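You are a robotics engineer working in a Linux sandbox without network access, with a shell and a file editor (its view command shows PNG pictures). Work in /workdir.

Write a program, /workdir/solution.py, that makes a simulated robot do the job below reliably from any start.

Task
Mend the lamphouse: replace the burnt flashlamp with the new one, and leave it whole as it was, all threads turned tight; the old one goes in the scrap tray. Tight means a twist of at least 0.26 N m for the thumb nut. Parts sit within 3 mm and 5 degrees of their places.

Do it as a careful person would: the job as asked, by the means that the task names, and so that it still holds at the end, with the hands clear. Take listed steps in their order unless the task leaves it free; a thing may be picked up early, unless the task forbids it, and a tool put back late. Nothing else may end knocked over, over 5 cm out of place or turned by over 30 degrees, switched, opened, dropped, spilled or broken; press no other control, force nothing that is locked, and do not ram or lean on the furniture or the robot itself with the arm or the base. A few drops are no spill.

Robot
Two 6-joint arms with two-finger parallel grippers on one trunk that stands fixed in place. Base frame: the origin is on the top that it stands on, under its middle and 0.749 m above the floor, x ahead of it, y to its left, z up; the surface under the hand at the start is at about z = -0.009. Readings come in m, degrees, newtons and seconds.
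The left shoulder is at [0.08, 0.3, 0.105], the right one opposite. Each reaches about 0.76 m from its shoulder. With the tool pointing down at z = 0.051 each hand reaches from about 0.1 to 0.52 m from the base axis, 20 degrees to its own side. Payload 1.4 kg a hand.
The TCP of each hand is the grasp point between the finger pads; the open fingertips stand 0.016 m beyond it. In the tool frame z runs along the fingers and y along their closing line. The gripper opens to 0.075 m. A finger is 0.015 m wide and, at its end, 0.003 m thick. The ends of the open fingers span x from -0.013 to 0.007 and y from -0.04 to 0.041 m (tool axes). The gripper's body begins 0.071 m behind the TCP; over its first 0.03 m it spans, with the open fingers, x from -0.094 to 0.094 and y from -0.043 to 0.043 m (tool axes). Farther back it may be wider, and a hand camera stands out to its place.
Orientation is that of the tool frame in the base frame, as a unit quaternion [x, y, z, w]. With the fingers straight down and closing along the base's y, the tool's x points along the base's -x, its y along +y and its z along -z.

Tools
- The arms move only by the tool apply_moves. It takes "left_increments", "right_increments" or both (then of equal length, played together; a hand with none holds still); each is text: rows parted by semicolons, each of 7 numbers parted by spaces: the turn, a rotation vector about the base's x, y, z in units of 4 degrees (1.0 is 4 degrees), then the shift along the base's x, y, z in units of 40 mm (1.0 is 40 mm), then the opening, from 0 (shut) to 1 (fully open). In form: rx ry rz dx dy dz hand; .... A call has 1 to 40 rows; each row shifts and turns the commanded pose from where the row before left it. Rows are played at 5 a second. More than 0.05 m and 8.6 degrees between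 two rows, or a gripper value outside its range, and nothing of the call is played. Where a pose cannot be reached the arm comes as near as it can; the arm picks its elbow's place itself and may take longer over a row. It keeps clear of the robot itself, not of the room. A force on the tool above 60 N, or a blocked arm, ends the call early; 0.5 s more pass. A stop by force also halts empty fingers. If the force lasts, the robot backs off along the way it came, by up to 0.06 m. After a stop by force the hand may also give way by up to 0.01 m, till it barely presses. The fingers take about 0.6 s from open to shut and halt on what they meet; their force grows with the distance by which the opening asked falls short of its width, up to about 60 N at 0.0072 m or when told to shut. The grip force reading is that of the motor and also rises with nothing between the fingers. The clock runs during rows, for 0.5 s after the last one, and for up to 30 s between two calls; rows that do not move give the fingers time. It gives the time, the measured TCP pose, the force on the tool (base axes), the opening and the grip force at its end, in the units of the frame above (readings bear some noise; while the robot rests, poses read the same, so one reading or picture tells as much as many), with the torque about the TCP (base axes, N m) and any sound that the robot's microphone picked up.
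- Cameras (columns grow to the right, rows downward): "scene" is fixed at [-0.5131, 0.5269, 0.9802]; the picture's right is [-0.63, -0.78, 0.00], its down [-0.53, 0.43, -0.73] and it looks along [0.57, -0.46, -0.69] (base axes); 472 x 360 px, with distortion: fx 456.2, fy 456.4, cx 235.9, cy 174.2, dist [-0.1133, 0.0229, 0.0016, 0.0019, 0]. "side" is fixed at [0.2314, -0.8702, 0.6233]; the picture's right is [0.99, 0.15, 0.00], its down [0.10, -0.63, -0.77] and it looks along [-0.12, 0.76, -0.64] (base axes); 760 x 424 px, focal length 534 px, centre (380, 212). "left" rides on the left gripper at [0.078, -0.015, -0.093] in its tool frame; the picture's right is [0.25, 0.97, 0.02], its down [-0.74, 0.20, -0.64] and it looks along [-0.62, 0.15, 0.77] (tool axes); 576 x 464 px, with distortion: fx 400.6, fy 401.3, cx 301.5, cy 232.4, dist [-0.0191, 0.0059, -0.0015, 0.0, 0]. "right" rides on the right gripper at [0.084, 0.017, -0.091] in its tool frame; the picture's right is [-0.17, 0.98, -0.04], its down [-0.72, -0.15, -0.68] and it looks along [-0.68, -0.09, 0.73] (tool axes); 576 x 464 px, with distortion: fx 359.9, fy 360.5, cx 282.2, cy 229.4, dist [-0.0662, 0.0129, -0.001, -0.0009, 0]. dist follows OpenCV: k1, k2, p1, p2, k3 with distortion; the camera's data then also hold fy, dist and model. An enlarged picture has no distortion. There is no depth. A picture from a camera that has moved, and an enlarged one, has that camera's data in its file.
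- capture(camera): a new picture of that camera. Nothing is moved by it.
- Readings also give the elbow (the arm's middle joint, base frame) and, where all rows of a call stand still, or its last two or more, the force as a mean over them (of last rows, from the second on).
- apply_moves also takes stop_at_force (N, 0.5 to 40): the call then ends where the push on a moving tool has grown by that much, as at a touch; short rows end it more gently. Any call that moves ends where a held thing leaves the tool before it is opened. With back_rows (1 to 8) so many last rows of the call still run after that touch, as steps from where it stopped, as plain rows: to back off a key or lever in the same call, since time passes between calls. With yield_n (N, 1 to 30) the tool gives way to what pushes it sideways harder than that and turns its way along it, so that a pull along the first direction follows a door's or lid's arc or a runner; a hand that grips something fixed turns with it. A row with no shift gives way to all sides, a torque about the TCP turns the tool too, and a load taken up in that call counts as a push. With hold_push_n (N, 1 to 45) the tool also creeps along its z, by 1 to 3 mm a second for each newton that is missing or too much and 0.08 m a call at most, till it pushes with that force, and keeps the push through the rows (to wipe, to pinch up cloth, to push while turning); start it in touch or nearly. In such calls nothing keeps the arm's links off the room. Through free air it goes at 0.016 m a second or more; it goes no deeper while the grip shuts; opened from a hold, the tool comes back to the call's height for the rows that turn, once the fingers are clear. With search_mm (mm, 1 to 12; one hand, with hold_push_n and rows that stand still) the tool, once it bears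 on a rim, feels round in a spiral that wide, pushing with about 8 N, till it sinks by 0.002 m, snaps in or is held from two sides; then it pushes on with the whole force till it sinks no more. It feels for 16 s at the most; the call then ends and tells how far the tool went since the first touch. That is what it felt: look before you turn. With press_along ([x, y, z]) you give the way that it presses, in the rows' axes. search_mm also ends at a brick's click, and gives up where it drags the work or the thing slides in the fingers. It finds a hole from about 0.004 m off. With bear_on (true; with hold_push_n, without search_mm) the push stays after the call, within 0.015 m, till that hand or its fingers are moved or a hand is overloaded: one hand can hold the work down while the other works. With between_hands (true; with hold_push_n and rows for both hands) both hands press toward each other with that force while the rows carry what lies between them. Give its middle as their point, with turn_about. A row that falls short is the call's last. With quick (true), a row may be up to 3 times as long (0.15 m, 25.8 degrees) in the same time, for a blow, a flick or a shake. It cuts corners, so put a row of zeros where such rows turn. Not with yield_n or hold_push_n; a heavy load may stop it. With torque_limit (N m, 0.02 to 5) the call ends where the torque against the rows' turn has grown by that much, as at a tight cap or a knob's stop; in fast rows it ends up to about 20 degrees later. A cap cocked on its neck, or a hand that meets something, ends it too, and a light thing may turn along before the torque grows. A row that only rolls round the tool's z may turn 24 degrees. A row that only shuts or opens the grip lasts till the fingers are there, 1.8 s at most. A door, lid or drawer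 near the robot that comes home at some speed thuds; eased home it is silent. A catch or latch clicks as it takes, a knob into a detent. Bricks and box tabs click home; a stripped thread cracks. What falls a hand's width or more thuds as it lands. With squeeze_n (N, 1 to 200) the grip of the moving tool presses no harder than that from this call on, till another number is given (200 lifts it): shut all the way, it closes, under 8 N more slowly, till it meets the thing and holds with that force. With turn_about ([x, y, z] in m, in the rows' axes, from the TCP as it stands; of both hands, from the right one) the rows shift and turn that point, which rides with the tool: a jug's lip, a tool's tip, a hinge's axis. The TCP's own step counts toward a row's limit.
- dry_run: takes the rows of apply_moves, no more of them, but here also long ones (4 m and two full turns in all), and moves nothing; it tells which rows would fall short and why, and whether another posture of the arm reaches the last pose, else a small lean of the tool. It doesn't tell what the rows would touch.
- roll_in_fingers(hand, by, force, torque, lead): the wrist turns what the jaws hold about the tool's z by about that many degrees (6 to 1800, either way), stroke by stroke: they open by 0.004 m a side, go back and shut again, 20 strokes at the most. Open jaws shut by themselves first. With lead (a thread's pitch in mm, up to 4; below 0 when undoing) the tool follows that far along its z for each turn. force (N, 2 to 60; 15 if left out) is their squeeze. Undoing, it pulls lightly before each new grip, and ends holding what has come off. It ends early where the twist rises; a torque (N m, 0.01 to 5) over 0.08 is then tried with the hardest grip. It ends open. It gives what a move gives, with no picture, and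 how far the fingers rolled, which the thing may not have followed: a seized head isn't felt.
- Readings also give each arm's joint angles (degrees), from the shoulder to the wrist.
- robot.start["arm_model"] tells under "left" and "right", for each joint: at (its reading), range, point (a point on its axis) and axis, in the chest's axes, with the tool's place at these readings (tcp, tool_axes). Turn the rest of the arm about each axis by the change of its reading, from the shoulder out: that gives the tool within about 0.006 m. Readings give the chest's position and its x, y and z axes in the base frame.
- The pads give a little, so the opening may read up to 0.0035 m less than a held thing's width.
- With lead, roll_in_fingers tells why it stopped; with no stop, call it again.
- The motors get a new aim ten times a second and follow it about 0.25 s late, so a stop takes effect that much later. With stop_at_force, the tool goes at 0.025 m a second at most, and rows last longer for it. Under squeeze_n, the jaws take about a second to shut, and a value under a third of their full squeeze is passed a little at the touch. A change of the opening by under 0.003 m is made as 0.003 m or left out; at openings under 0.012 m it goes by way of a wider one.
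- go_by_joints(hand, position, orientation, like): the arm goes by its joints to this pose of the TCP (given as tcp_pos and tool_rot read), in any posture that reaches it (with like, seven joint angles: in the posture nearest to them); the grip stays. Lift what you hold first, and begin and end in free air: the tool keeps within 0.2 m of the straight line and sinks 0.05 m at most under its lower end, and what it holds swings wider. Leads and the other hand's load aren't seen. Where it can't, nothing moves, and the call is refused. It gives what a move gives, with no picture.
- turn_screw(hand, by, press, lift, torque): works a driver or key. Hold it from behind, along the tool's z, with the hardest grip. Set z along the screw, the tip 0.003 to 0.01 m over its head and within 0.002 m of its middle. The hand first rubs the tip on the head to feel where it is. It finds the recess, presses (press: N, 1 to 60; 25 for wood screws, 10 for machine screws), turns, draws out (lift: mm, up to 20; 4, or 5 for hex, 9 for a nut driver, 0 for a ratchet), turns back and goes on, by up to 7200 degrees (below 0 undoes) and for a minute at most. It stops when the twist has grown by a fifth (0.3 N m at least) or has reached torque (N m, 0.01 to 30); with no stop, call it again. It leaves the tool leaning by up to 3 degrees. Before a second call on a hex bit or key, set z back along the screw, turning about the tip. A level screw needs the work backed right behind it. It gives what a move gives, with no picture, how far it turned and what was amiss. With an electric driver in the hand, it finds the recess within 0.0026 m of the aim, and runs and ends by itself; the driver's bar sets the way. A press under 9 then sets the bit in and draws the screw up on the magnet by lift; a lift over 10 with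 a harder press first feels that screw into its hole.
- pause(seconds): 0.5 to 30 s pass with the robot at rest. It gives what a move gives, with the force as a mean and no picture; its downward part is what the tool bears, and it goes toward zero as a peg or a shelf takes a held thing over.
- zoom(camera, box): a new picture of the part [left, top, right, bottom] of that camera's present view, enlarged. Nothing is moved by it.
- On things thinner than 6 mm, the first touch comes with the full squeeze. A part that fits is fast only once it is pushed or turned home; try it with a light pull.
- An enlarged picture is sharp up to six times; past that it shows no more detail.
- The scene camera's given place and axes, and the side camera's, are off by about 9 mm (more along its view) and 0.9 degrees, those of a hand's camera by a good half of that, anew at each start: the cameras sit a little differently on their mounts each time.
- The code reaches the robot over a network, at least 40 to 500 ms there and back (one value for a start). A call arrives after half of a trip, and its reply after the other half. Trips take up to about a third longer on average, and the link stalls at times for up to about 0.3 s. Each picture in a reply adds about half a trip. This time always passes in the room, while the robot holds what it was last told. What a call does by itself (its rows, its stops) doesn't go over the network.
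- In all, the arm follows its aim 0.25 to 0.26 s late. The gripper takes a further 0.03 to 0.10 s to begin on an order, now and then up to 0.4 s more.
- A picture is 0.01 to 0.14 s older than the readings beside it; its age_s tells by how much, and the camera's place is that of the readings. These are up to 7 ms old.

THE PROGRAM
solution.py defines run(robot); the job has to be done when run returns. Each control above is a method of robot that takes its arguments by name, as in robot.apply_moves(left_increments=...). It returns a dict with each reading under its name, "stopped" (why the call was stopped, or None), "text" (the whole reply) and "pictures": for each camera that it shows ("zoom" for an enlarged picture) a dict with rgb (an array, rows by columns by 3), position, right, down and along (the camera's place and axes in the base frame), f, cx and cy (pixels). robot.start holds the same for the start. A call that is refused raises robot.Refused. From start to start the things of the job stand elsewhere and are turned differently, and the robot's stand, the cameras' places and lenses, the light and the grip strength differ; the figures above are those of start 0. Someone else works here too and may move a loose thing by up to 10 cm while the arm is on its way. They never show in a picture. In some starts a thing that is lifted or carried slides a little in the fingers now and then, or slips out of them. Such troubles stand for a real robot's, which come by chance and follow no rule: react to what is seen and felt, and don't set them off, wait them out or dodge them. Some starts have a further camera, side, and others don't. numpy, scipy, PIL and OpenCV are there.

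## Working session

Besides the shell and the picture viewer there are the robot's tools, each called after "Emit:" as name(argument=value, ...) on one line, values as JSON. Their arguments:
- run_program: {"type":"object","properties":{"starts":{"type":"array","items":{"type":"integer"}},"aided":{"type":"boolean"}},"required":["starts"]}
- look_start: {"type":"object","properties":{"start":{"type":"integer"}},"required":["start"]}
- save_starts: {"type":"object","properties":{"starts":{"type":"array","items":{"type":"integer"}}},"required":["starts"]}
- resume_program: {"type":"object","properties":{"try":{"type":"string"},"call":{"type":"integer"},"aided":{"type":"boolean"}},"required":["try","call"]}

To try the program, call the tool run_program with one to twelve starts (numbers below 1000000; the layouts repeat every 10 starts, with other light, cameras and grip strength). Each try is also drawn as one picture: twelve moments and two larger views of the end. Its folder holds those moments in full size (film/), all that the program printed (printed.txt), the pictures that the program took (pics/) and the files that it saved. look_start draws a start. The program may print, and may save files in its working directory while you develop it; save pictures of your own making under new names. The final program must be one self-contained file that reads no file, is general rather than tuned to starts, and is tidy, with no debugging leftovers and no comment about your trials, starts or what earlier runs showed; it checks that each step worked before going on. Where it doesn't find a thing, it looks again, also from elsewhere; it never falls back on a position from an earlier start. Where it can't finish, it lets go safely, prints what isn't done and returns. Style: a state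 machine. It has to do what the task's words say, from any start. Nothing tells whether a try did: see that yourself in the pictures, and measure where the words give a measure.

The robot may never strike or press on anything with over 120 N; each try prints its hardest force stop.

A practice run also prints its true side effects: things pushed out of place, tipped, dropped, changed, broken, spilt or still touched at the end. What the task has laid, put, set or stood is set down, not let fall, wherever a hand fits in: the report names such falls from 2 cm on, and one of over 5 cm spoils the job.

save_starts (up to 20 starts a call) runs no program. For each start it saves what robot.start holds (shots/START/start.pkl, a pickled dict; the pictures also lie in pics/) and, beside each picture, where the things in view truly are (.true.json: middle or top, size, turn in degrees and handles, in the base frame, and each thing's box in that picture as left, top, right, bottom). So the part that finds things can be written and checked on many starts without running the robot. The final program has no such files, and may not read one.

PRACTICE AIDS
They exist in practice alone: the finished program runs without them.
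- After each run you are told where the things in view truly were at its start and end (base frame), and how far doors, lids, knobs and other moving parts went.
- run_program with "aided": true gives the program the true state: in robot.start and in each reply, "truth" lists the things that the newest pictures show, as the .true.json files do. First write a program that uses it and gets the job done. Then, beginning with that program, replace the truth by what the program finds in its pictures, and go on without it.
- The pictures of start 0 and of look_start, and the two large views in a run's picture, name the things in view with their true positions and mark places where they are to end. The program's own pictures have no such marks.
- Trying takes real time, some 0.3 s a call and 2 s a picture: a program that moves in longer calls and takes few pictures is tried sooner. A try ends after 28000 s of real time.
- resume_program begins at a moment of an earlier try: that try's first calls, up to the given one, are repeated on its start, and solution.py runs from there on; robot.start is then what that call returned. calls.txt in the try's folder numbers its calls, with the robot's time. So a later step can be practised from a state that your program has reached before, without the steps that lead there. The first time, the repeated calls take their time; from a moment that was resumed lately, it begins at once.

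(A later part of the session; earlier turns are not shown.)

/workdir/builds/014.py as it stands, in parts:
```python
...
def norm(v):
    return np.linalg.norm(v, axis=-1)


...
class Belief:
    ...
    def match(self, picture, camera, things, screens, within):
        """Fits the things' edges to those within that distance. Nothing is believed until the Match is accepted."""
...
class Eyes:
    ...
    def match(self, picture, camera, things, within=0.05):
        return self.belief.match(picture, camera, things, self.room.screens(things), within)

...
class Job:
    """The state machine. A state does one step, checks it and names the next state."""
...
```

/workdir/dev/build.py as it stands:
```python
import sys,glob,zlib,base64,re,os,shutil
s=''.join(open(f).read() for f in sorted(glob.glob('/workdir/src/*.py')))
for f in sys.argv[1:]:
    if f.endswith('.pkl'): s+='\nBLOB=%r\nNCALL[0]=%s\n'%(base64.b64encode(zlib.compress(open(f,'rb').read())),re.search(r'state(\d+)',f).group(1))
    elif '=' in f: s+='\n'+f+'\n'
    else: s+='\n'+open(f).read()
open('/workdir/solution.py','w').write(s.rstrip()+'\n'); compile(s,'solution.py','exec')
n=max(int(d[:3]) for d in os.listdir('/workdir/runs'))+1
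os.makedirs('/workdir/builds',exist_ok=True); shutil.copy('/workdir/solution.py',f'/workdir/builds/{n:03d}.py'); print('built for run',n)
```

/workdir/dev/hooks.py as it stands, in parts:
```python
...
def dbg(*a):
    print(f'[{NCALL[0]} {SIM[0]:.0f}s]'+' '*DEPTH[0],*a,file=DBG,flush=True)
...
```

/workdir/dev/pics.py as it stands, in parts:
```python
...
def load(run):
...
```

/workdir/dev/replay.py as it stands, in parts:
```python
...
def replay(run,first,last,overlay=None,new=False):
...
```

Emit:
run_program(starts=[1,2,3,4,6,7,8,9,10,15,34,37], aided=true)

```text
start 1: the program ran to its end; ended at 1237 s after 852 calls; force stops 0; side effects: wj nut2 is still touched; picture: runs/014_start1/film.png
truly, at the start (base frame, m): lamphouse body middle [0.182, 0.236, 0.028], turned -112.0 degrees; new flashlamp middle [0.244, 0.429, 0.009], turned 28.0 degrees; reflector hood middle [0.182, 0.236, 0.035], turned -112.0 degrees; clamp plate middle [0.182, 0.236, 0.057], turned -112.0 degrees; thumb nut middle [0.211, 0.309, 0.063], turned -112.0 degrees; thumb nut middle [0.152, 0.163, 0.064], turned 12.0 degrees; scrap top [0.163, -0.085, -0.006], turned -101.0 degrees; leaflet middle [0.378, 0.164, 0.123], turned -102.0 degrees; lamp cradle middle [0.244, 0.428, 0.0], turned -152.0 degrees; leaflet middle [0.584, 0.177, 0.123], turned 78.0 degrees; white tray middle [0.669, -0.435, 0.004], turned 78.0 degrees; scrap tray middle [0.163, -0.085, 0.004], turned -101.0 degrees; grating case middle [0.742, -0.183, 0.004], turned 161.0 degrees; white flat box left front ear middle [0.69, -0.039, -0.008], turned to -0.0 degrees (shut 90.0, open 0.0)
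truly, at the end (base frame, m): lamphouse body middle [0.181, 0.236, 0.028], turned -112.0 degrees; new flashlamp middle [0.181, 0.237, 0.035], turned 68.0 degrees; reflector hood middle [0.181, 0.237, 0.035], turned -112.0 degrees; clamp plate middle [0.182, 0.239, 0.07], turned -111.0 degrees; thumb nut middle [0.21, 0.309, 0.062], turned -27.0 degrees; thumb nut middle [0.292, 0.339, 0.142], turned 122.0 degrees; burnt flashlamp middle [0.163, -0.087, 0.0], turned 78.0 degrees; scrap top [0.163, -0.085, -0.006], turned -101.0 degrees; lamp cradle middle [0.243, 0.43, 0.0], turned -152.0 degrees; yellow coax plug middle [0.04, -0.433, -0.002], turned -102.0 degrees; leaflet middle [0.378, 0.164, 0.123], turned -102.0 degrees; yellow coax plug middle [0.029, -0.483, -0.002], turned -102.0 degrees; yellow coax lead middle [-0.067, -0.437, -0.007]; leaflet middle [0.584, 0.177, 0.123], turned 78.0 degrees; scrap tray middle [0.163, -0.085, 0.004], turned -101.0 degrees
truly, parts that move: white flat box left front ear turns from 90 (shut) to 0 (open) degrees: -0 at the start, -0 to -0 on the way, -0 at the end; white flat box inner wall turns from 90 (shut) to 0 (open) degrees: 0 at the start, 0 to 0 on the way, 0 at the end; white flat box left lid wing turns from 90 (shut) to 0 (open) degrees: 0 at the start, 0 to 0 on the way, 0 at the end
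While trying to do up the first thumb nut: the first thumb nut isn't seen on its stud.
While trying to do up the second thumb nut: the lamphouse wasn't seen where it was expected.
While trying to do up the second thumb nut: the lamphouse wasn't seen where it was expected.
While trying to do up the second thumb nut: the lamphouse wasn't seen where it was expected.
Not done: do up the second thumb nut; try the first thumb nut again; take the hands away.
sim 1235.8 calls 852 real 1345 cpu 82

start 2: the program ran to its end; ended at 894 s after 677 calls; force stops 0; side effects: wj nut2 is still touched; picture: runs/014_start2/film.png
truly, at the start (base frame, m): lamphouse body middle [0.153, 0.0, 0.036], turned -82.0 degrees; new flashlamp middle [0.186, 0.252, 0.015], turned 129.0 degrees; reflector hood middle [0.153, 0.0, 0.044], turned -82.0 degrees; clamp plate middle [0.153, 0.0, 0.068], turned -82.0 degrees; thumb nut middle [0.14, 0.089, 0.078], turned -164.0 degrees; thumb nut middle [0.166, -0.088, 0.077], turned 45.0 degrees; scrap top [0.239, -0.321, -0.002], turned -78.0 degrees; lamp cradle middle [0.187, 0.252, 0.004], turned -51.0 degrees; scrap tray middle [0.239, -0.321, 0.007], turned -78.0 degrees; leaflet middle [0.353, -0.034, 0.127], turned -81.0 degrees; leaflet middle [0.541, 0.052, 0.127], turned 99.0 degrees; yellow coax plug middle [0.252, -0.712, 0.001], turned -81.0 degrees; cage parts tray middle [0.443, 0.607, 0.012], turned -112.0 degrees; yellow coax plug middle [0.26, -0.763, 0.001], turned -81.0 degrees; yellow coax lead middle [0.154, -0.754, -0.003]
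truly, at the end (base frame, m): lamphouse body middle [0.152, 0.0, 0.036], turned -83.0 degrees; new flashlamp middle [0.152, 0.001, 0.044], turned 98.0 degrees; reflector hood middle [0.152, 0.001, 0.044], turned -82.0 degrees; clamp plate middle [0.152, 0.001, 0.074], turned -82.0 degrees; thumb nut middle [0.141, 0.089, 0.075], turned 22.0 degrees; thumb nut middle [0.1, 0.074, 0.153], turned 39.0 degrees; burnt flashlamp middle [0.238, -0.321, 0.004], turned -78.0 degrees; scrap top [0.238, -0.321, -0.002], turned -78.0 degrees; lamp cradle middle [0.187, 0.252, 0.004], turned -51.0 degrees; leaflet middle [0.353, -0.034, 0.127], turned -81.0 degrees; cage parts tray middle [0.443, 0.607, 0.012], turned -112.0 degrees; cage plate middle [0.089, 0.856, 0.0], turned -77.0 degrees; cage plate middle [0.183, 0.871, 0.0], turned -87.0 degrees; scrap tray middle [0.238, -0.321, 0.007], turned -78.0 degrees
truly, parts that move: white flat box left front ear turns from 90 (shut) to 0 (open) degrees: -0 at the start, -0 to -0 on the way, -0 at the end
While trying to do up the second thumb nut: the lamphouse wasn't seen where it was expected.
While trying to do up the second thumb nut: the lamphouse wasn't seen where it was expected.
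While trying to do up the second thumb nut: the lamphouse wasn't seen where it was expected.
Not done: do up the second thumb nut; try the first thumb nut again; take the hands away.
sim 892.9 calls 677 real 987 cpu 65

start 3: the program ran to its end; ended at 1101 s after 762 calls; force stops 0; side effects: none; picture: runs/014_start3/film.png
truly, at the start (base frame, m): lamphouse body middle [0.16, 0.123, 0.04], turned -100.0 degrees; new flashlamp middle [0.212, 0.374, 0.018], turned 72.0 degrees; reflector hood middle [0.16, 0.123, 0.048], turned -100.0 degrees; clamp plate middle [0.16, 0.123, 0.073], turned -100.0 degrees; thumb nut middle [0.175, 0.213, 0.082], turned 171.0 degrees; thumb nut middle [0.145, 0.033, 0.08], turned -100.0 degrees; scrap top [0.18, -0.135, 0.0], turned -96.0 degrees; lamp cradle middle [0.213, 0.374, 0.007], turned -108.0 degrees; leaflet middle [0.389, 0.102, 0.129], turned -101.0 degrees; scrap tray middle [0.18, -0.135, 0.01], turned -96.0 degrees; leaflet middle [0.595, 0.117, 0.129], turned 79.0 degrees; white flat box left front ear middle [0.703, -0.098, -0.002], turned to -0.0 degrees (shut 90.0, open 0.0); white tray middle [0.67, -0.544, 0.011], turned 52.0 degrees; grating case middle [0.774, -0.256, 0.011], turned -160.0 degrees; yellow coax plug middle [0.057, -0.498, 0.003], turned -101.0 degrees; white flat box inner wall middle [0.792, -0.174, -0.002], turned to 0.0 degrees (shut 90.0, open 0.0)
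truly, at the end (base frame, m): lamphouse body middle [0.16, 0.123, 0.04], turned -100.0 degrees; new flashlamp middle [0.16, 0.123, 0.048], turned -100.0 degrees; reflector hood middle [0.159, 0.122, 0.048], turned -100.0 degrees; clamp plate middle [0.159, 0.124, 0.073], turned -100.0 degrees; thumb nut middle [0.175, 0.213, 0.08], turned -65.0 degrees; thumb nut middle [0.144, 0.033, 0.08], turned -32.0 degrees; burnt flashlamp middle [0.177, -0.134, 0.007], turned -97.0 degrees; scrap top [0.177, -0.134, 0.0], turned -96.0 degrees; yellow coax plug middle [0.057, -0.498, 0.003], turned -101.0 degrees; scrap tray middle [0.177, -0.134, 0.01], turned -96.0 degrees; yellow coax plug middle [0.047, -0.549, 0.003], turned -101.0 degrees; leaflet middle [0.389, 0.102, 0.129], turned -101.0 degrees; yellow coax lead middle [-0.05, -0.503, -0.001]; lamp cradle middle [0.212, 0.374, 0.007], turned -108.0 degrees
truly, parts that move: white flat box left front ear turns from 90 (shut) to 0 (open) degrees: -0 at the start, -0 to -0 on the way, -0 at the end; white flat box inner wall turns from 90 (shut) to 0 (open) degrees: 0 at the start, 0 to 0 on the way, 0 at the end
While trying to undo the first thumb nut: the left hand was stopped: out of reach.
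While trying to do up the second thumb nut: row 1 steps farther than a row can; nothing moved.
While trying to do up the second thumb nut: row 1 steps farther than a row can; nothing moved.
While trying to do up the second thumb nut: row 1 steps farther than a row can; nothing moved.
Not done: do up the second thumb nut; try the first thumb nut again; take the hands away.
sim 1100.5 calls 762 real 1180 cpu 58

start 4: the program ran to its end; ended at 899 s after 657 calls; force stops 0; side effects: none; picture: runs/014_start4/film.png
truly, at the start (base frame, m): 
truly, at the end (base frame, m): lamphouse body middle [0.218, 0.113, 0.035], turned -98.0 degrees; new flashlamp middle [0.218, 0.112, 0.042], turned -98.0 degrees; reflector hood middle [0.218, 0.112, 0.042], turned 82.0 degrees; clamp plate middle [0.218, 0.114, 0.064], turned -98.0 degrees; thumb nut middle [0.229, 0.193, 0.07], turned 14.0 degrees; thumb nut middle [0.207, 0.033, 0.07], turned 55.0 degrees; burnt flashlamp middle [0.191, -0.204, 0.006], turned -95.0 degrees; yellow coax plug middle [0.076, -0.575, 0.003], turned -100.0 degrees; lamp cradle middle [0.277, 0.338, 0.006], turned -102.0 degrees; yellow coax plug middle [0.067, -0.626, 0.003], turned -100.0 degrees; yellow coax lead middle [-0.03, -0.583, -0.001]; scrap tray middle [0.19, -0.206, 0.009], turned -94.0 degrees
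The lamphouse is mended.
sim 899.4 calls 657 real 994 cpu 59

start 6: the program ran to its end; ended at 1291 s after 854 calls; force stops 0; side effects: none; picture: runs/014_start6/film.png
truly, at the start (base frame, m): lamphouse body middle [0.231, 0.127, 0.038], turned -105.0 degrees; new flashlamp middle [0.25, 0.413, 0.016], turned 79.0 degrees; reflector hood middle [0.231, 0.127, 0.046], turned -105.0 degrees; clamp plate middle [0.231, 0.127, 0.071], turned -105.0 degrees; thumb nut middle [0.254, 0.215, 0.078], turned -105.0 degrees; thumb nut middle [0.208, 0.039, 0.079], turned -126.0 degrees; scrap top [0.189, -0.157, -0.001], turned -94.0 degrees; lamp cradle middle [0.251, 0.412, 0.006], turned -101.0 degrees; leaflet middle [0.395, 0.089, 0.127], turned -101.0 degrees; scrap tray middle [0.189, -0.157, 0.009], turned -94.0 degrees; leaflet middle [0.6, 0.105, 0.127], turned 79.0 degrees; white flat box left front ear middle [0.71, -0.109, -0.004], turned to -0.0 degrees (shut 90.0, open 0.0); grating case middle [0.783, -0.252, 0.008], turned 172.0 degrees; white tray middle [0.742, -0.517, 0.011], turned 112.0 degrees; white flat box inner wall middle [0.799, -0.185, -0.004], turned to 0.0 degrees (shut 90.0, open 0.0); white flat box wall top middle [0.805, -0.157, -0.004], turned to -0.0 degrees (shut 90.0, open 0.0)
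truly, at the end (base frame, m): lamphouse body middle [0.23, 0.127, 0.038], turned -105.0 degrees; new flashlamp middle [0.231, 0.127, 0.046], turned -105.0 degrees; reflector hood middle [0.23, 0.126, 0.046], turned -104.0 degrees; clamp plate middle [0.23, 0.126, 0.071], turned -105.0 degrees; thumb nut middle [0.253, 0.215, 0.078], turned 155.0 degrees; thumb nut middle [0.207, 0.039, 0.078], turned 22.0 degrees; burnt flashlamp middle [0.19, -0.155, 0.005], turned -93.0 degrees; scrap top [0.189, -0.157, -0.001], turned -94.0 degrees; yellow coax plug middle [0.067, -0.513, 0.002], turned -101.0 degrees; lamp cradle middle [0.251, 0.412, 0.006], turned -101.0 degrees; yellow coax plug middle [0.057, -0.564, 0.002], turned -101.0 degrees; yellow coax lead middle [-0.04, -0.519, -0.003]; scrap tray middle [0.189, -0.157, 0.009], turned -94.0 degrees; leaflet middle [0.395, 0.089, 0.127], turned -101.0 degrees
truly, parts that move: white flat box left front ear turns from 90 (shut) to 0 (open) degrees: -0 at the start, -0 to -0 on the way, -0 at the end; white flat box inner wall turns from 90 (shut) to 0 (open) degrees: 0 at the start, 0 to 0 on the way, 0 at the end; white flat box wall top turns from 90 (shut) to 0 (open) degrees: -0 at the start, -0 to -0 on the way, -0 at the end
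While trying to fit the new flashlamp: the new flashlamp doesn't sit right.
The lamphouse is mended.
sim 1290.6 calls 854 real 1409 cpu 64

start 7: the program ran to its end; ended at 1028 s after 687 calls; force stops 0; side effects: wj nut2 is still touched; picture: runs/014_start7/film.png
truly, at the start (base frame, m): lamphouse body middle [0.135, 0.062, 0.032], turned -102.0 degrees; new flashlamp middle [0.196, 0.397, 0.011], turned 110.0 degrees; reflector hood middle [0.135, 0.062, 0.04], turned -102.0 degrees; clamp plate middle [0.135, 0.062, 0.064], turned -102.0 degrees; thumb nut middle [0.154, 0.147, 0.071], turned -102.0 degrees; thumb nut middle [0.116, -0.024, 0.072], turned 102.0 degrees; scrap top [0.207, -0.234, -0.005], turned -93.0 degrees; lamp cradle middle [0.196, 0.396, 0.001], turned -70.0 degrees; scrap tray middle [0.207, -0.234, 0.005], turned -93.0 degrees; leaflet middle [0.373, 0.061, 0.123], turned -91.0 degrees; leaflet middle [0.573, 0.112, 0.123], turned 89.0 degrees; yellow coax plug middle [0.155, -0.59, -0.002], turned -91.0 degrees; white flat box left front ear middle [0.718, -0.079, -0.008], turned to -0.0 degrees (shut 90.0, open 0.0); white tray middle [0.773, -0.471, 0.007], turned 89.0 degrees; grating case middle [0.814, -0.25, 0.005], turned 125.0 degrees; yellow coax plug middle [0.154, -0.642, -0.002], turned -91.0 degrees
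truly, at the end (base frame, m): lamphouse body middle [0.134, 0.062, 0.032], turned -103.0 degrees; new flashlamp middle [0.135, 0.062, 0.04], turned -103.0 degrees; reflector hood middle [0.134, 0.063, 0.04], turned -103.0 degrees; clamp plate middle [0.135, 0.063, 0.07], turned -103.0 degrees; thumb nut middle [0.153, 0.147, 0.07], turned -81.0 degrees; thumb nut middle [0.207, 0.174, 0.188], turned 127.0 degrees; burnt flashlamp middle [0.205, -0.234, 0.001], turned -92.0 degrees; scrap top [0.207, -0.234, -0.005], turned -93.0 degrees; yellow coax plug middle [0.155, -0.59, -0.002], turned -91.0 degrees; leaflet middle [0.373, 0.061, 0.123], turned -91.0 degrees; yellow coax plug middle [0.154, -0.642, -0.002], turned -91.0 degrees; yellow coax lead middle [0.051, -0.614, -0.007]; scrap tray middle [0.207, -0.234, 0.005], turned -93.0 degrees; lamp cradle middle [0.195, 0.396, 0.001], turned -70.0 degrees; leaflet middle [0.573, 0.112, 0.123], turned 89.0 degrees
truly, parts that move: white flat box left front ear turns from 90 (shut) to 0 (open) degrees: -0 at the start, -0 to -0 on the way, -0 at the end; white flat box left lid wing turns from 90 (shut) to 0 (open) degrees: 0 at the start, 0 to 0 on the way, 0 at the end
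While trying to do up the second thumb nut: the lamphouse wasn't seen where it was expected.
While trying to do up the second thumb nut: the lamphouse wasn't seen where it was expected.
While trying to do up the second thumb nut: the lamphouse wasn't seen where it was expected.
Not done: do up the second thumb nut; try the first thumb nut again; take the hands away.
sim 1026.8 calls 687 real 1080 cpu 75

start 8: the program ran to its end; ended at 1859 s after 1249 calls; force stops 0; side effects: wj nut2 is still touched; picture: runs/014_start8/film.png
truly, at the start (base frame, m): lamphouse body middle [0.207, 0.04, 0.037], turned -103.0 degrees; new flashlamp middle [0.285, 0.358, 0.017], turned 132.0 degrees; reflector hood middle [0.207, 0.04, 0.044], turned -103.0 degrees; clamp plate middle [0.207, 0.04, 0.067], turned -103.0 degrees; thumb nut middle [0.226, 0.122, 0.076], turned 125.0 degrees; thumb nut middle [0.187, -0.042, 0.075], turned 174.0 degrees; scrap top [0.198, -0.227, 0.001], turned -91.0 degrees; lamp cradle middle [0.285, 0.358, 0.007], turned -48.0 degrees; scrap tray middle [0.198, -0.227, 0.011], turned -91.0 degrees; leaflet middle [0.381, 0.045, 0.13], turned -96.0 degrees; leaflet middle [0.584, 0.08, 0.13], turned 84.0 degrees; white flat box left front ear middle [0.713, -0.124, -0.002], turned to -0.0 degrees (shut 90.0, open 0.0); grating case middle [0.807, -0.316, 0.01], turned 129.0 degrees; yellow coax plug middle [0.109, -0.585, 0.004], turned -96.0 degrees; white flat box inner wall middle [0.809, -0.191, -0.002], turned to 0.0 degrees (shut 90.0, open 0.0); white flat box left side middle [0.724, -0.017, -0.002], turned to -0.0 degrees (shut 90.0, open 0.0)
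truly, at the end (base frame, m): lamphouse body middle [0.172, 0.041, 0.037], turned -119.0 degrees; reflector hood middle [0.172, 0.04, 0.045], turned -120.0 degrees; clamp plate middle [0.173, 0.045, 0.082], turned -120.0 degrees; thumb nut middle [0.214, 0.115, 0.072], turned -52.0 degrees; thumb nut middle [0.123, -0.103, 0.16], turned -2.0 degrees; burnt flashlamp middle [0.194, -0.229, 0.007], turned -91.0 degrees; scrap top [0.196, -0.227, 0.001], turned -91.0 degrees; yellow coax plug middle [0.109, -0.585, 0.004], turned -96.0 degrees; scrap tray middle [0.196, -0.227, 0.011], turned -91.0 degrees; yellow coax plug middle [0.104, -0.636, 0.004], turned -96.0 degrees; yellow coax lead middle [0.003, -0.6, 0.0]; leaflet middle [0.381, 0.045, 0.13], turned -96.0 degrees
truly, parts that move: white flat box left front ear turns from 90 (shut) to 0 (open) degrees: -0 at the start, -0 to -0 on the way, -0 at the end; white flat box inner wall turns from 90 (shut) to 0 (open) degrees: 0 at the start, 0 to 0 on the way, 0 at the end; white flat box left side turns from 90 (shut) to 0 (open) degrees: -0 at the start, -0 to -0 on the way, -0 at the end
While trying to do up the second thumb nut: the second thumb nut wasn't seen where it was expected.
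While trying to do up the second thumb nut: the second thumb nut doesn't go into its place.
While trying to do up the second thumb nut: the lamphouse wasn't seen where it was expected.
Not done: do up the second thumb nut; try the first thumb nut again; take the hands away.
sim 1857.2 calls 1249 real 2569 cpu 100

start 9: the program ran to its end; ended at 936 s after 706 calls; force stops 0; side effects: none; picture: runs/014_start9/film.png
truly, at the start (base frame, m): lamphouse body middle [0.236, 0.177, 0.037], turned -107.0 degrees; new flashlamp middle [0.23, 0.421, 0.015], turned 56.0 degrees; reflector hood middle [0.236, 0.177, 0.045], turned -107.0 degrees; clamp plate middle [0.236, 0.177, 0.07], turned -107.0 degrees; thumb nut middle [0.262, 0.264, 0.078], turned 35.0 degrees; thumb nut middle [0.209, 0.09, 0.078], turned 35.0 degrees; scrap top [0.168, -0.105, -0.002], turned -105.0 degrees; lamp cradle middle [0.23, 0.421, 0.005], turned -124.0 degrees; leaflet middle [0.395, 0.125, 0.127], turned -105.0 degrees; scrap tray middle [0.168, -0.105, 0.007], turned -105.0 degrees; white tray middle [0.627, -0.511, 0.008], turned 103.0 degrees; leaflet middle [0.601, 0.127, 0.127], turned 75.0 degrees; grating case middle [0.732, -0.283, 0.008], turned 138.0 degrees; white flat box left front ear middle [0.696, -0.094, -0.005], turned to -0.0 degrees (shut 90.0, open 0.0); white flat box inner wall middle [0.78, -0.175, -0.005], turned to 0.0 degrees (shut 90.0, open 0.0); white flat box wall top middle [0.787, -0.148, -0.005], turned to -0.0 degrees (shut 90.0, open 0.0)
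truly, at the end (base frame, m): lamphouse body middle [0.235, 0.177, 0.037], turned -107.0 degrees; new flashlamp middle [0.235, 0.176, 0.045], turned 73.0 degrees; reflector hood middle [0.235, 0.176, 0.045], turned -107.0 degrees; clamp plate middle [0.236, 0.182, 0.089], turned -107.0 degrees; thumb nut middle [0.262, 0.264, 0.075], turned 62.0 degrees; thumb nut middle [0.177, 0.023, 0.002], turned 12.0 degrees; burnt flashlamp middle [0.172, -0.104, 0.004], turned 77.0 degrees; scrap top [0.173, -0.103, -0.002], turned -102.0 degrees; leaflet middle [0.395, 0.125, 0.127], turned -105.0 degrees; lamp cradle middle [0.229, 0.42, 0.005], turned -124.0 degrees; yellow coax plug middle [0.027, -0.455, 0.001], turned -105.0 degrees; yellow coax plug middle [0.014, -0.505, 0.001], turned -105.0 degrees; yellow coax lead middle [-0.08, -0.453, -0.003]; leaflet middle [0.601, 0.127, 0.127], turned 75.0 degrees; scrap tray middle [0.173, -0.103, 0.007], turned -102.0 degrees
truly, parts that move: white flat box left front ear turns from 90 (shut) to 0 (open) degrees: -0 at the start, -0 to -0 on the way, -0 at the end; white flat box inner wall turns from 90 (shut) to 0 (open) degrees: 0 at the start, 0 to 0 on the way, 0 at the end; white flat box wall top turns from 90 (shut) to 0 (open) degrees: -0 at the start, -0 to -0 on the way, -0 at the end
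While trying to do up the first thumb nut: the first thumb nut isn't seen on its stud.
While trying to do up the first thumb nut: the first thumb nut isn't seen on its stud.
While trying to do up the first thumb nut: the first thumb nut doesn't bear on the clamp plate.
Not done: do up the first thumb nut; do up the second thumb nut; try the first thumb nut again; take the hands away.
sim 936.1 calls 706 real 1047 cpu 70

start 10: the program ran to its end; ended at 1295 s after 739 calls; force stops 0; side effects: none; picture: runs/014_start10/film.png
truly, at the start (base frame, m): lamphouse body middle [0.197, -0.145, 0.033], turned -71.0 degrees; new flashlamp middle [0.114, 0.125, 0.012], turned 58.0 degrees; reflector hood middle [0.197, -0.145, 0.04], turned -71.0 degrees; clamp plate middle [0.197, -0.145, 0.064], turned -71.0 degrees; thumb nut middle [0.169, -0.062, 0.073], turned 103.0 degrees; thumb nut middle [0.226, -0.227, 0.072], turned -31.0 degrees; scrap top [0.269, -0.371, -0.005], turned -78.0 degrees; scrap tray middle [0.269, -0.371, 0.005], turned -78.0 degrees; leaflet middle [0.379, -0.069, 0.124], turned -81.0 degrees; leaflet middle [0.567, 0.015, 0.124], turned 99.0 degrees; lamp cradle middle [0.114, 0.125, 0.001], turned -122.0 degrees; white flat box left lid wing middle [0.705, 0.168, -0.007], turned to 0.0 degrees (shut 90.0, open 0.0); cage parts tray middle [0.528, 0.611, 0.008], turned -81.0 degrees; white flat box lid flap middle [0.782, 0.275, -0.007], turned to 0.0 degrees (shut 90.0, open 0.0); white flat box lid middle [0.796, 0.179, -0.007], turned to 0.0 degrees (shut 90.0, open 0.0)
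truly, at the end (base frame, m): lamphouse body middle [0.197, -0.145, 0.033], turned -71.0 degrees; new flashlamp middle [0.198, -0.145, 0.04], turned 109.0 degrees; reflector hood middle [0.197, -0.146, 0.04], turned -71.0 degrees; clamp plate middle [0.197, -0.144, 0.064], turned -71.0 degrees; thumb nut middle [0.169, -0.062, 0.071], turned -73.0 degrees; thumb nut middle [0.226, -0.227, 0.071], turned 82.0 degrees; burnt flashlamp middle [0.261, -0.371, 0.001], turned 102.0 degrees; scrap top [0.267, -0.371, -0.005], turned -78.0 degrees; scrap tray middle [0.267, -0.371, 0.005], turned -78.0 degrees; yellow coax plug middle [0.273, -0.747, -0.002], turned -81.0 degrees; yellow coax lead middle [0.174, -0.788, -0.006]; lamp cradle middle [0.114, 0.125, 0.001], turned -122.0 degrees; cage plate middle [0.122, 0.822, -0.003], turned -77.0 degrees; yellow coax plug middle [0.281, -0.798, -0.002], turned -81.0 degrees; cage parts tray middle [0.528, 0.611, 0.008], turned -81.0 degrees
truly, parts that move: white flat box left lid wing turns from 90 (shut) to 0 (open) degrees: 0 at the start, 0 to 0 on the way, 0 at the end; white flat box lid flap turns from 90 (shut) to 0 (open) degrees: 0 at the start, 0 to 0 on the way, 0 at the end; white flat box lid turns from 90 (shut) to 0 (open) degrees: 0 at the start, 0 to 0 on the way, 0 at the end
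While trying to do up the first thumb nut: the first thumb nut wasn't seen where it was expected.
The lamphouse is mended.
sim 1294.7 calls 739 real 1369 cpu 64

start 15: the program ran to its end; ended at 1184 s after 778 calls; force stops 0; side effects: none; picture: runs/014_start15/film.png
truly, at the start (base frame, m): lamphouse body middle [0.186, 0.088, 0.034], turned -91.0 degrees; new flashlamp middle [0.187, 0.361, 0.015], turned 99.0 degrees; reflector hood middle [0.186, 0.088, 0.041], turned -91.0 degrees; clamp plate middle [0.186, 0.089, 0.063], turned -91.0 degrees; thumb nut middle [0.188, 0.169, 0.069], turned -91.0 degrees; thumb nut middle [0.185, 0.008, 0.07], turned 151.0 degrees; scrap top [0.206, -0.189, 0.0], turned -92.0 degrees; lamp cradle middle [0.187, 0.361, 0.005], turned -81.0 degrees; scrap tray middle [0.206, -0.189, 0.01], turned -92.0 degrees; leaflet middle [0.378, 0.084, 0.128], turned -92.0 degrees; leaflet middle [0.579, 0.13, 0.128], turned 88.0 degrees; white flat box left front ear middle [0.72, -0.065, -0.003], turned to -0.0 degrees (shut 90.0, open 0.0); white tray middle [0.765, -0.458, 0.011], turned 88.0 degrees
truly, at the end (base frame, m): lamphouse body middle [0.184, 0.089, 0.034], turned -92.0 degrees; new flashlamp middle [0.184, 0.089, 0.041], turned -92.0 degrees; reflector hood middle [0.184, 0.088, 0.041], turned -92.0 degrees; clamp plate middle [0.183, 0.09, 0.063], turned -92.0 degrees; thumb nut middle [0.186, 0.17, 0.069], turned 52.0 degrees; thumb nut middle [0.181, 0.009, 0.07], turned 49.0 degrees; burnt flashlamp middle [0.205, -0.19, 0.005], turned -92.0 degrees; scrap top [0.208, -0.189, 0.0], turned -92.0 degrees; yellow coax plug middle [0.144, -0.561, 0.003], turned -92.0 degrees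; leaflet middle [0.378, 0.084, 0.128], turned -92.0 degrees; yellow coax plug middle [0.142, -0.613, 0.003], turned -92.0 degrees; scrap tray middle [0.208, -0.189, 0.01], turned -92.0 degrees; yellow coax lead middle [0.04, -0.583, -0.002]; lamp cradle middle [0.186, 0.361, 0.005], turned -81.0 degrees; leaflet middle [0.579, 0.13, 0.128], turned 88.0 degrees
truly, parts that move: white flat box left front ear turns from 90 (shut) to 0 (open) degrees: -0 at the start, -0 to -0 on the way, -0 at the end
While trying to do up the second thumb nut: row 1 steps farther than a row can; nothing moved.
While trying to do up the second thumb nut: the second thumb nut doesn't bear on the clamp plate.
While trying to do up the second thumb nut: row 1 steps farther than a row can; nothing moved.
Not done: do up the second thumb nut; try the first thumb nut again; take the hands away.
sim 1183.6 calls 778 real 1300 cpu 92

start 34: the program ran to its end; ended at 798 s after 612 calls; force stops 0; side effects: none; picture: runs/014_start34/film.png
truly, at the start (base frame, m): 
truly, at the end (base frame, m): lamphouse body middle [0.147, 0.164, 0.035], turned -160.0 degrees; new flashlamp middle [0.147, 0.165, 0.042], turned -160.0 degrees; reflector hood middle [0.148, 0.164, 0.042], turned -160.0 degrees; clamp plate middle [0.15, 0.166, 0.08], turned -160.0 degrees; thumb nut middle [0.223, 0.192, 0.069], turned -148.0 degrees; thumb nut middle [0.049, 0.187, 0.004], turned -4.0 degrees; burnt flashlamp middle [0.189, -0.206, 0.006], turned -94.0 degrees; scrap top [0.189, -0.205, 0.0], turned -94.0 degrees; yellow coax plug middle [0.076, -0.575, 0.003], turned -100.0 degrees; lamp cradle middle [0.275, 0.338, 0.006], turned -102.0 degrees; yellow coax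 plug middle [0.067, -0.626, 0.003], turned -100.0 degrees; leaflet middle [0.389, 0.035, 0.129], turned -100.0 degrees; yellow coax lead middle [-0.03, -0.583, -0.001]; scrap tray middle [0.189, -0.205, 0.009], turned -94.0 degrees; leaflet middle [0.594, 0.057, 0.129], turned 80.0 degrees
truly, parts that move: white flat box left front ear turns from 90 (shut) to 0 (open) degrees: -0 at the start, -0 to -0 on the way, -0 at the end; white flat box inner wall turns from 90 (shut) to 0 (open) degrees: 0 at the start, 0 to 0 on the way, 0 at the end; white flat box left side turns from 90 (shut) to 0 (open) degrees: -0 at the start, -0 to -0 on the way, -0 at the end; white flat box wall top turns from 90 (shut) to 0 (open) degrees: -0 at the start, -0 to -0 on the way, -0 at the end
While trying to do up the first thumb nut: the first thumb nut doesn't bear on the clamp plate.
While trying to do up the first thumb nut: the first thumb nut wasn't seen where it was expected.
While trying to do up the first thumb nut: the first thumb nut wasn't seen where it was expected.
Not done: do up the first thumb nut; do up the second thumb nut; try the first thumb nut again; take the hands away.
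sim 796.9 calls 612 real 912 cpu 60

start 37: the program ran to its end; ended at 1148 s after 815 calls; force stops 0; side effects: none; picture: runs/014_start37/film.png
truly, at the start (base frame, m): lamphouse body middle [0.135, 0.062, 0.032], turned -102.0 degrees; new flashlamp middle [0.196, 0.397, 0.011], turned 110.0 degrees; reflector hood middle [0.135, 0.062, 0.04], turned -102.0 degrees; clamp plate middle [0.135, 0.062, 0.064], turned -102.0 degrees; thumb nut middle [0.154, 0.147, 0.071], turned -102.0 degrees; thumb nut middle [0.116, -0.024, 0.072], turned 102.0 degrees; scrap top [0.207, -0.234, -0.005], turned -93.0 degrees; lamp cradle middle [0.196, 0.396, 0.001], turned -70.0 degrees; scrap tray middle [0.207, -0.234, 0.005], turned -93.0 degrees; leaflet middle [0.373, 0.061, 0.123], turned -91.0 degrees; leaflet middle [0.573, 0.112, 0.123], turned 89.0 degrees; white tray middle [0.773, -0.471, 0.007], turned 89.0 degrees; grating case middle [0.814, -0.25, 0.005], turned 125.0 degrees
truly, at the end (base frame, m): lamphouse body middle [0.132, 0.063, 0.032], turned -104.0 degrees; new flashlamp middle [0.133, 0.063, 0.04], turned -104.0 degrees; reflector hood middle [0.132, 0.062, 0.04], turned -105.0 degrees; clamp plate middle [0.119, 0.072, 0.081], turned -115.0 degrees; thumb nut middle [0.154, 0.147, 0.069], turned 142.0 degrees; thumb nut middle [0.293, 0.367, -0.001], turned -106.0 degrees; burnt flashlamp middle [0.201, -0.235, 0.001], turned -92.0 degrees; scrap top [0.205, -0.234, -0.005], turned -93.0 degrees; lamp cradle middle [0.197, 0.397, 0.001], turned -70.0 degrees; yellow coax plug middle [0.155, -0.59, -0.002], turned -91.0 degrees; yellow coax plug middle [0.154, -0.642, -0.002], turned -91.0 degrees; yellow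 coax lead middle [0.051, -0.614, -0.007]; scrap tray middle [0.205, -0.234, 0.005], turned -93.0 degrees; leaflet middle [0.373, 0.061, 0.123], turned -91.0 degrees
truly, parts that move: white flat box left front ear turns from 90 (shut) to 0 (open) degrees: -0 at the start, -0 to -0 on the way, -0 at the end
While trying to do up the first thumb nut: the first thumb nut doesn't bear on the clamp plate.
While trying to do up the second thumb nut: the lamphouse is nowhere to be seen.
While trying to do up the second thumb nut: the lamphouse is nowhere to be seen.
While trying to do up the second thumb nut: the lamphouse is nowhere to be seen.
Not done: do up the second thumb nut; try the first thumb nut again; take the hands away.
sim 1147.4 calls 815 real 1234 cpu 102
```

```bash
cd /workdir
cat > dev/tr.py <<'E'
# python3 dev/tr.py run... : truth jumps of things that no hand is near, troubles, odd replies
import sys,glob,pickle,re,numpy as np
N=('lamphouse body','lamp cradle','scrap tray','leaflet','new flashlamp','burnt flashlamp','reflector hood','clamp plate','thumb nut')
for run in [r for a in sys.argv[1:] for r in sorted(glob.glob('/workdir/runs/'+a))]:
    L=pickle.load(open(run+'/log.pkl','rb')); D=open(run+'/dbg.txt').read().splitlines(); n0=int(re.match(r'\[(\d+)',D[0]).group(1)); n0=0 if n0<=5 else n0
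    ev=[]; last={}; st={}
    for n,(nm,kw,r) in enumerate(L):
        st.update(r)
        hands=[np.array(st[s+'_tcp_pos']) for s in('left','right')]
        for name in N:
            ts=[t for t in r.get('truth',[]) if t['name']==name and t['centre'][0]<.52]
            if name=='thumb nut' and len(ts)<2: ts=[]
            for i,t in enumerate(ts):
                c=np.array(t['centre']); near=min(np.linalg.norm(c-h) for h in hands); k=(name,i)
                if k in last:
                    c0,y0,near0=last[k]; dy=(t['yaw']-y0+180)%360-180; big=name in N[:4]
                    if np.linalg.norm(c-c0)>(.008 if big else .012) or (big and abs(dy)>4):
                        if big or min(near,near0)>.13: ev.append((n+n0,f'MOVE {name} {c0*1000}->{c*1000} dyaw {dy:.0f} hand {near*1000:.0f}'))
                    else: last[k]=(c0,y0,near); continue
                last[k]=(c,t['yaw'],near)
    s=''
    for l in D:
        m=re.match(r'\[(\d+) (\d+)s\] *(.*)',l)
        if m and '=====' in l: s+=f" {m.group(3).split()[1]}@{m.group(1)}"
        elif m and re.match('TROUBLE|!|REFUSED|Traceback',m.group(3)): ev.append((int(m.group(1)),m.group(3)[:130]))
    print('##',run.split('/')[-1],s)
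    for n,e in sorted(ev)[:16]: print('  ',n,e)
E
python3 dev/tr.py '014*'
```

```text
## 014_start1  0@5 1@40 2@195 3@265 4@294 5@325 6@357 7@428 8@472 9@514 9@708 10@746 10@771 10@813
   708 TROUBLE the first thumb nut isn't seen on its stud
   771 TROUBLE the lamphouse wasn't seen where it was expected
   813 TROUBLE the lamphouse wasn't seen where it was expected
   852 TROUBLE the lamphouse wasn't seen where it was expected
## 014_start10  0@5 1@34 2@115 3@196 4@226 5@263 6@293 7@342 8@386 9@429 9@449 10@578 11@716 12@737
   449 TROUBLE the first thumb nut wasn't seen where it was expected
## 014_start15  0@5 1@51 2@142 3@221 4@251 5@281 6@324 7@364 8@406 9@448 10@574 10@705 10@758
   702 ! apply_moves {'stopped': 'stopped in row 3 (left hand): the torque grew by the amount asked; the commanded pose is now the measur
   705 REFUSED apply_moves row 1 steps farther than a row can; nothing moved
   775 ! apply_moves {'stopped': 'stopped in row 2 (left hand): the torque grew by the amount asked; the commanded pose is now the measur
   778 REFUSED apply_moves row 1 steps farther than a row can; nothing moved
## 014_start2  0@5 1@40 2@121 3@211 4@245 5@280 6@309 7@351 8@398 9@442 10@573 10@601 10@638
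   601 TROUBLE the lamphouse wasn't seen where it was expected
   638 TROUBLE the lamphouse wasn't seen where it was expected
   677 TROUBLE the lamphouse wasn't seen where it was expected
## 014_start3  0@5 1@40 1@118 2@138 3@234 4@266 5@294 6@330 7@383 8@427 9@471 10@600 10@729 10@745
   118 ! apply_moves {'left hand out of reach, approached as far as the arm can': "row 1 (row 1: the arm would meet the robot's body; sho
   118 TROUBLE the left hand was stopped: out of reach
   719 ! apply_moves {'stopped': 'stopped in row 3 (left hand): the torque grew by the amount asked; the commanded pose is now the measur
   726 ! apply_moves {'stopped': 'stopped in row 2 (left hand): the torque grew by the amount asked; the commanded pose is now the measur
   729 REFUSED apply_moves row 1 steps farther than a row can; nothing moved
   742 ! apply_moves {'stopped': 'stopped in row 2 (left hand): the torque grew by the amount asked; the commanded pose is now the measur
   745 REFUSED apply_moves row 1 steps farther than a row can; nothing moved
   759 ! apply_moves {'stopped': 'stopped in row 2 (left hand): the torque grew by the amount asked; the commanded pose is now the measur
   762 REFUSED apply_moves row 1 steps farther than a row can; nothing moved
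## 014_start34  0@5 1@39 2@117 3@191 4@221 5@253 6@294 7@333 8@378 9@419 9@576 9@602
   559 MOVE lamphouse body [217. 112.  35.]->[203. 113.  35.] dyaw -8 hand 90
   560 MOVE lamphouse body [203. 113.  35.]->[195. 116.  35.] dyaw -6 hand 89
   561 MOVE lamphouse body [195. 116.  35.]->[187. 119.  35.] dyaw -6 hand 89
   562 MOVE lamphouse body [187. 119.  35.]->[179. 124.  35.] dyaw -6 hand 89
   563 MOVE lamphouse body [179. 124.  35.]->[173. 128.  35.] dyaw -6 hand 89
   564 MOVE lamphouse body [173. 128.  35.]->[166. 134.  35.] dyaw -6 hand 89
   565 MOVE lamphouse body [166. 134.  35.]->[160. 140.  35.] dyaw -6 hand 89
   565 MOVE thumb nut [ 85. 119.   7.]->[ 71. 138.   4.] dyaw -13 hand 176
   566 MOVE lamphouse body [160. 140.  35.]->[155. 148.  35.] dyaw -6 hand 89
   566 MOVE thumb nut [ 71. 138.   4.]->[ 62. 153.   4.] dyaw -6 hand 180
   567 MOVE lamphouse body [155. 148.  35.]->[151. 155.  35.] dyaw -6 hand 89
   567 MOVE thumb nut [ 62. 153.   4.]->[ 56. 168.   4.] dyaw -6 hand 183
   568 MOVE lamphouse body [151. 155.  35.]->[147. 163.  35.] dyaw -6 hand 90
   568 MOVE thumb nut [ 56. 168.   4.]->[ 51. 184.   4.] dyaw -6 hand 187
   602 TROUBLE the first thumb nut wasn't seen where it was expected
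   612 TROUBLE the first thumb nut wasn't seen where it was expected
## 014_start37  0@5 1@40 2@133 3@214 4@256 5@290 6@320 7@361 8@406 9@449 9@604 10@627 10@691 10@764
   691 TROUBLE the lamphouse is nowhere to be seen
   764 TROUBLE the lamphouse is nowhere to be seen
   815 TROUBLE the lamphouse is nowhere to be seen
## 014_start4  0@5 1@36 2@115 3@175 4@205 5@236 6@277 7@320 8@360 9@398 10@517 11@631 12@655
## 014_start6  0@5 1@36 2@131 3@205 4@234 5@264 6@308 6@369 7@501 8@545 9@585 10@714 11@832 12@852
## 014_start7  0@5 1@36 2@131 3@222 4@253 5@283 6@323 7@362 8@406 9@450 10@595 10@616 10@651
   616 TROUBLE the lamphouse wasn't seen where it was expected
   651 TROUBLE the lamphouse wasn't seen where it was expected
   687 TROUBLE the lamphouse wasn't seen where it was expected
## 014_start8  0@5 1@36 2@128 3@223 4@252 5@284 6@328 7@370 8@412 9@455 10@635 10@653 10@1211
   627 MOVE lamphouse body [207.  40.  37.]->[184.  45.  37.] dyaw -12 hand 93
   628 MOVE lamphouse body [184.  45.  37.]->[178.  48.  37.] dyaw -5 hand 92
   653 TROUBLE the second thumb nut wasn't seen where it was expected
   1164 MOVE lamphouse body [178.  48.  37.]->[172.  42.  37.] dyaw 1 hand 124
   1211 TROUBLE the second thumb nut doesn't go into its place
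   1249 TROUBLE the lamphouse wasn't seen where it was expected
## 014_start9  0@5 1@36 2@119 3@195 4@224 5@254 6@281 7@420 8@463 9@510 9@653 9@685
   653 TROUBLE the first thumb nut isn't seen on its stud
   685 TROUBLE the first thumb nut isn't seen on its stud
```

```bash
cd /workdir && cat > dev/g.sh <<'E'
#!/bin/bash
# g.sh run from to [regex]
awk -v a=$2 -v b=$3 '{n=substr($1,2)+0} n>=a&&n<=b' /workdir/runs/$1/dbg.txt | grep -E "${4:-.}" | grep -v -E "ERR|\] +(rest|go|acquaint|take_vantage) " | sed -E 's/turn [-0-9.e]+ ->  None//; s/ +/ /g; s/~fit (left|right)/~/; s/ [0-9]+s\]/]/' | cut -c1-${W:-130}
E
chmod +x dev/g.sh; dev/g.sh 014_start34 553 574 angle; echo; dev/g.sh 014_start8 620 635 angle; echo; dev/g.sh 014_start3 108 120; python3 - <<'E'
import pickle
L=pickle.load(open('/workdir/runs/014_start3/log.pkl','rb'))
for n in (116,117,118): print(n,L[n][0],{k:v for k,v in L[n][2].items() if 'reach' in k or k in('left_joint angles','left_tcp_pos')})
for n in (725,726,727,728,729): print(n,L[n][0],str(L[n][1])[:150],L[n][2].get('left_joint angles'))
E
dev/g.sh 014_start3 712 729 "turn|angle|clasp"
```

```text
[556] angle 220 height -0.00 twist -0.02 0.12 gap 23.2
[557] angle 200 height 0.00 twist 0.07 0.22 gap 22.8
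[558] angle 180 height 0.00 twist 0.16 0.25 gap 22.8
[559] angle 160 height 0.00 twist 0.29 0.35 gap 22.8
[560] angle 154 height 0.00 twist 0.25 0.37 gap 22.8
[561] angle 148 height 0.00 twist 0.22 0.41 gap 22.8
[562] angle 142 height 0.00 twist 0.28 0.34 gap 22.8
[563] angle 136 height 0.00 twist 0.26 0.30 gap 22.8
[564] angle 130 height 0.00 twist 0.30 0.36 gap 22.8
[565] angle 124 height 0.00 twist 0.37 0.38 gap 22.8
[566] angle 118 height 0.00 twist 0.26 0.33 gap 22.8
[567] angle 112 height 0.00 twist 0.24 0.34 gap 22.8
[568] angle 106 height 0.00 twist 0.24 0.35 gap 22.8
[569] angle 100 height 0.00 twist 0.69 0.84 gap 22.9

[626] angle 234 height 0.00 twist 0.11 0.58 gap 24.5
[627] angle 214 height 0.00 twist 0.31 0.64 gap 24.8
[628] angle 208 height 0.00 twist 0.46 0.79 gap 24.8

[108] draw_up L 0.0078 -> True push -4.5
[108] set_aside L
[108] place L table
[108] approach L
[110] lay L
[112] ~ 0.99 z=1.0 d=1.5mm/0.4 | nut=0.99/17
[118] ! apply_moves {'left hand out of reach, approached as far as the arm can': "row 1 (row 1: the arm would meet the robot's bod
[118] TROUBLE the left hand was stopped: out of reach
[118] ===== 1 undo the first thumb nut failures 1 scale 1.068
[118] back_off L
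[119] set_aside L
[119] place L table
[119] approach L
116 apply_moves {'left_tcp_pos': [0.074, -0.1062, 0.021], 'left_joint angles': [91.7, 41.0, 0.0, 72.5, 66.3, 90.7, -32.9]}
117 apply_moves {'left_tcp_pos': [0.0742, -0.106, 0.0208], 'left_joint angles': [91.7, 40.7, 0.0, 73.1, 65.7, 90.8, -32.7]}
118 apply_moves {'left_tcp_pos': [0.0743, -0.106, 0.0208], 'left_joint angles': [91.6, 40.7, 0.0, 73.1, 65.7, 90.8, -32.7], 'left hand out of reach, approached as far as the arm can': "row 1 (row 1: the arm would meet the robot's body; short by 0.003 m and 1.0 degrees)"}
725 apply_moves {'left_increments': '0.00000 0.00000 0.00000 0.00000 0.00000 0.00000 0.00000; 0.00000 0.00000 0.00000 0.00000 0.00000 0.00000 0.00000', 'squeeze_n': 2 [63.8, -1.8, 0.0, 113.8, 69.3, 90.8, 113.8]
726 apply_moves {'left_increments': '0.19542 0.05945 -4.54809 0.06713 0.03880 -0.03347 0.00000; -0.03648 0.14739 -4.59373 0.00330 -0.00903 0.01312 0.00000; 0.00000 0. [63.6, -1.5, 0.0, 113.4, 69.3, 90.9, 111.5]
727 apply_moves {'left_increments': '0.01098 -0.04284 0.04182 0.02649 -0.00594 0.06239 0.59003'} [63.5, -1.5, 0.0, 113.4, 69.5, 90.9, 112.1]
728 go_by_joints {'hand': 'left', 'position': [0.14770038986590908, 0.03860017992442227, 0.09200016691464699], 'like': [63.560174571342884, -1.5341232705482344, 0.0, 1 [63.5, -1.5, 0.0, 113.4, 69.5, 90.9, 112.0]
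729 apply_moves {'left_increments': '-0.08758 0.26638 -8.79242 0.00621 -0.00468 0.06998 0.59003; 0.00941 -0.10783 4.59591 0.00473 -0.00842 -0.00991 0.59003; 0.00497 - None
[712] angle 275 height 0.67 twist 0.07 0.19 gap 28.2
[718] clasp L second_thumb_nut -> gap 26.7 of 29.3
[719] turn 8.496 -> stopped in row 3 (left hand): the torque grew by the amount asked; the commanded pose is now the measured one 
[725] clasp L second_thumb_nut -> gap 27.3 of 29.3
[726] turn 8.433 -> stopped in row 2 (left hand): the torque grew by the amount asked; the commanded pose is now the measured one 
```

```bash
cd /workdir && dev/g.sh 014_start10 429 449 | head -40; grep ERR runs/014_start10/dbg.txt | sed -n '9,10p' | cut -c100-250; echo; dev/g.sh 014_start8 635 653 | head -12;  grep ERR runs/014_start8/dbg.txt | sed -n '10,11p' | cut -c100-250
```

```text
[429] ~ 0.78 z=0.9 d=0.2mm/0.1 | house=0.83/52 plate=0.76/53
[429] ===== 9 do up the first thumb nut failures 0 scale 1.024
[429] bring first_thumb_nut lamphouse 0
[431] pick L first_thumb_nut
[431] straddle L first_thumb_nut
[431] approach L first_thumb_nut
[434] ~ 0.00 z=0.4 d=0.4mm/0.0 | nut=0.00/21
[434] ~ 0.00 z=0.6 d=2.0mm/0.0 | nut=0.00/22
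[434] ~ 0.00 z=0.5 d=5.2mm/0.0 | nut=0.00/22
[435] ~ 0.00 z=0.1 d=0.1mm/0.0 | nut=0.00/37
[435] ~ 0.00 z=0.2 d=0.6mm/0.0 | nut=0.00/37
[435] ~ 0.00 z=0.5 d=5.2mm/0.0 | nut=0.00/37
[435] refind L first_thumb_nut
[435] inspect L first_thumb_nut
[438] ~ 0.00 z=0.0 d=0.0mm/0.0 | nut=0.00/17
[438] ~ 0.00 z=0.1 d=0.2mm/0.0 | nut=0.00/17
[438] ~ 0.00 z=0.2 d=1.8mm/0.0 | nut=0.00/17
[441] ~ 0.00 z=0.1 d=0.1mm/0.0 | nut=0.00/16
[441] ~ 0.00 z=0.1 d=0.3mm/0.0 | nut=0.00/17
[441] ~ 0.00 z=0.1 d=0.6mm/0.0 | nut=0.00/17
[441] find first_thumb_nut
[445] ~ 0.97 z=0.1 d=2.3mm/0.0 | nut=0.97/16
[445] ~ 0.32 z=0.2 d=9.8mm/0.0 | nut=0.32/9
[445] ~fit scene 0.96 z=0.1 d=4.6mm/0.0 | nut=0.96/13
[445] spot first_thumb_nut -> True (array([213.5, 127.8, -7. ]), -144)
[445] inspect L first_thumb_nut
[448] ~ 0.97 z=0.5 d=0.6mm/0.1 | nut=0.97/17
[449] ~ 0.73 z=2.0 d=1.1mm/0.1 | house=0.68/48 hood=0.27/5 plate=0.88/27
[449] ~ 0.75 z=1.5 d=0.5mm/0.2 | radle=0.75/48
[449] ~ 0.00 z=0.0 d=0.0mm/0.0 | 
[449] ~ 0.29 z=0.6 d=0.2mm/0.0 | aflet=0.29/3
[449] TROUBLE the first thumb nut wasn't seen where it was expected
[449] ===== 9 do up the first thumb nut failures 1 scale 1.025
[449] back_off L
hlamp [-6 -1  1] hood [-6  2  1] plate [-6 -1  2] nut [-1  0  2] nut [-7 -4  2]
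hood [-5  0  2] plate [-5 -1  2] nut [-2  0  2] nut [-7 -4  2]

[635] ~ 0.25 z=1.7 d=0.9mm/0.2 | house=0.06/25 plate=0.11/41 nut=0.93/23
[635] ~ 0.27 z=1.4 d=0.9mm/0.9 | house=0.06/25 plate=0.08/41 nut=0.93/23
[635] ~ 0.60 z=4.6 d=1.9mm/19.1 | house=0.68/46 plate=0.14/37 nut=0.94/23
[635] ===== 10 do up the second thumb nut failures 0 scale 0.990
[635] bring second_thumb_nut lamphouse 0
[635] pick L second_thumb_nut
[635] straddle L second_thumb_nut
[635] approach L second_thumb_nut
[638] ~ 0.00 z=0.3 d=0.2mm/0.0 | nut=0.00/23
[638] ~ 0.05 z=1.2 d=3.9mm/0.0 | nut=0.05/23
[638] ~ 0.03 z=0.5 d=5.3mm/0.0 | nut=0.03/23
[639] ~ 0.00 z=0.1 d=0.2mm/0.0 | nut=0.00/38
hlamp [-7  5  5] hood [-7  4  4] plate [ -9  -1 -14] tilt15 nut [-7  5  4] nut [-39 -25   3]
hlamp [-7  5  5] hood [-7  4  4] plate [ -9  -1 -14] tilt15 nut [-7  5  4] nut [-8  8  3]
```

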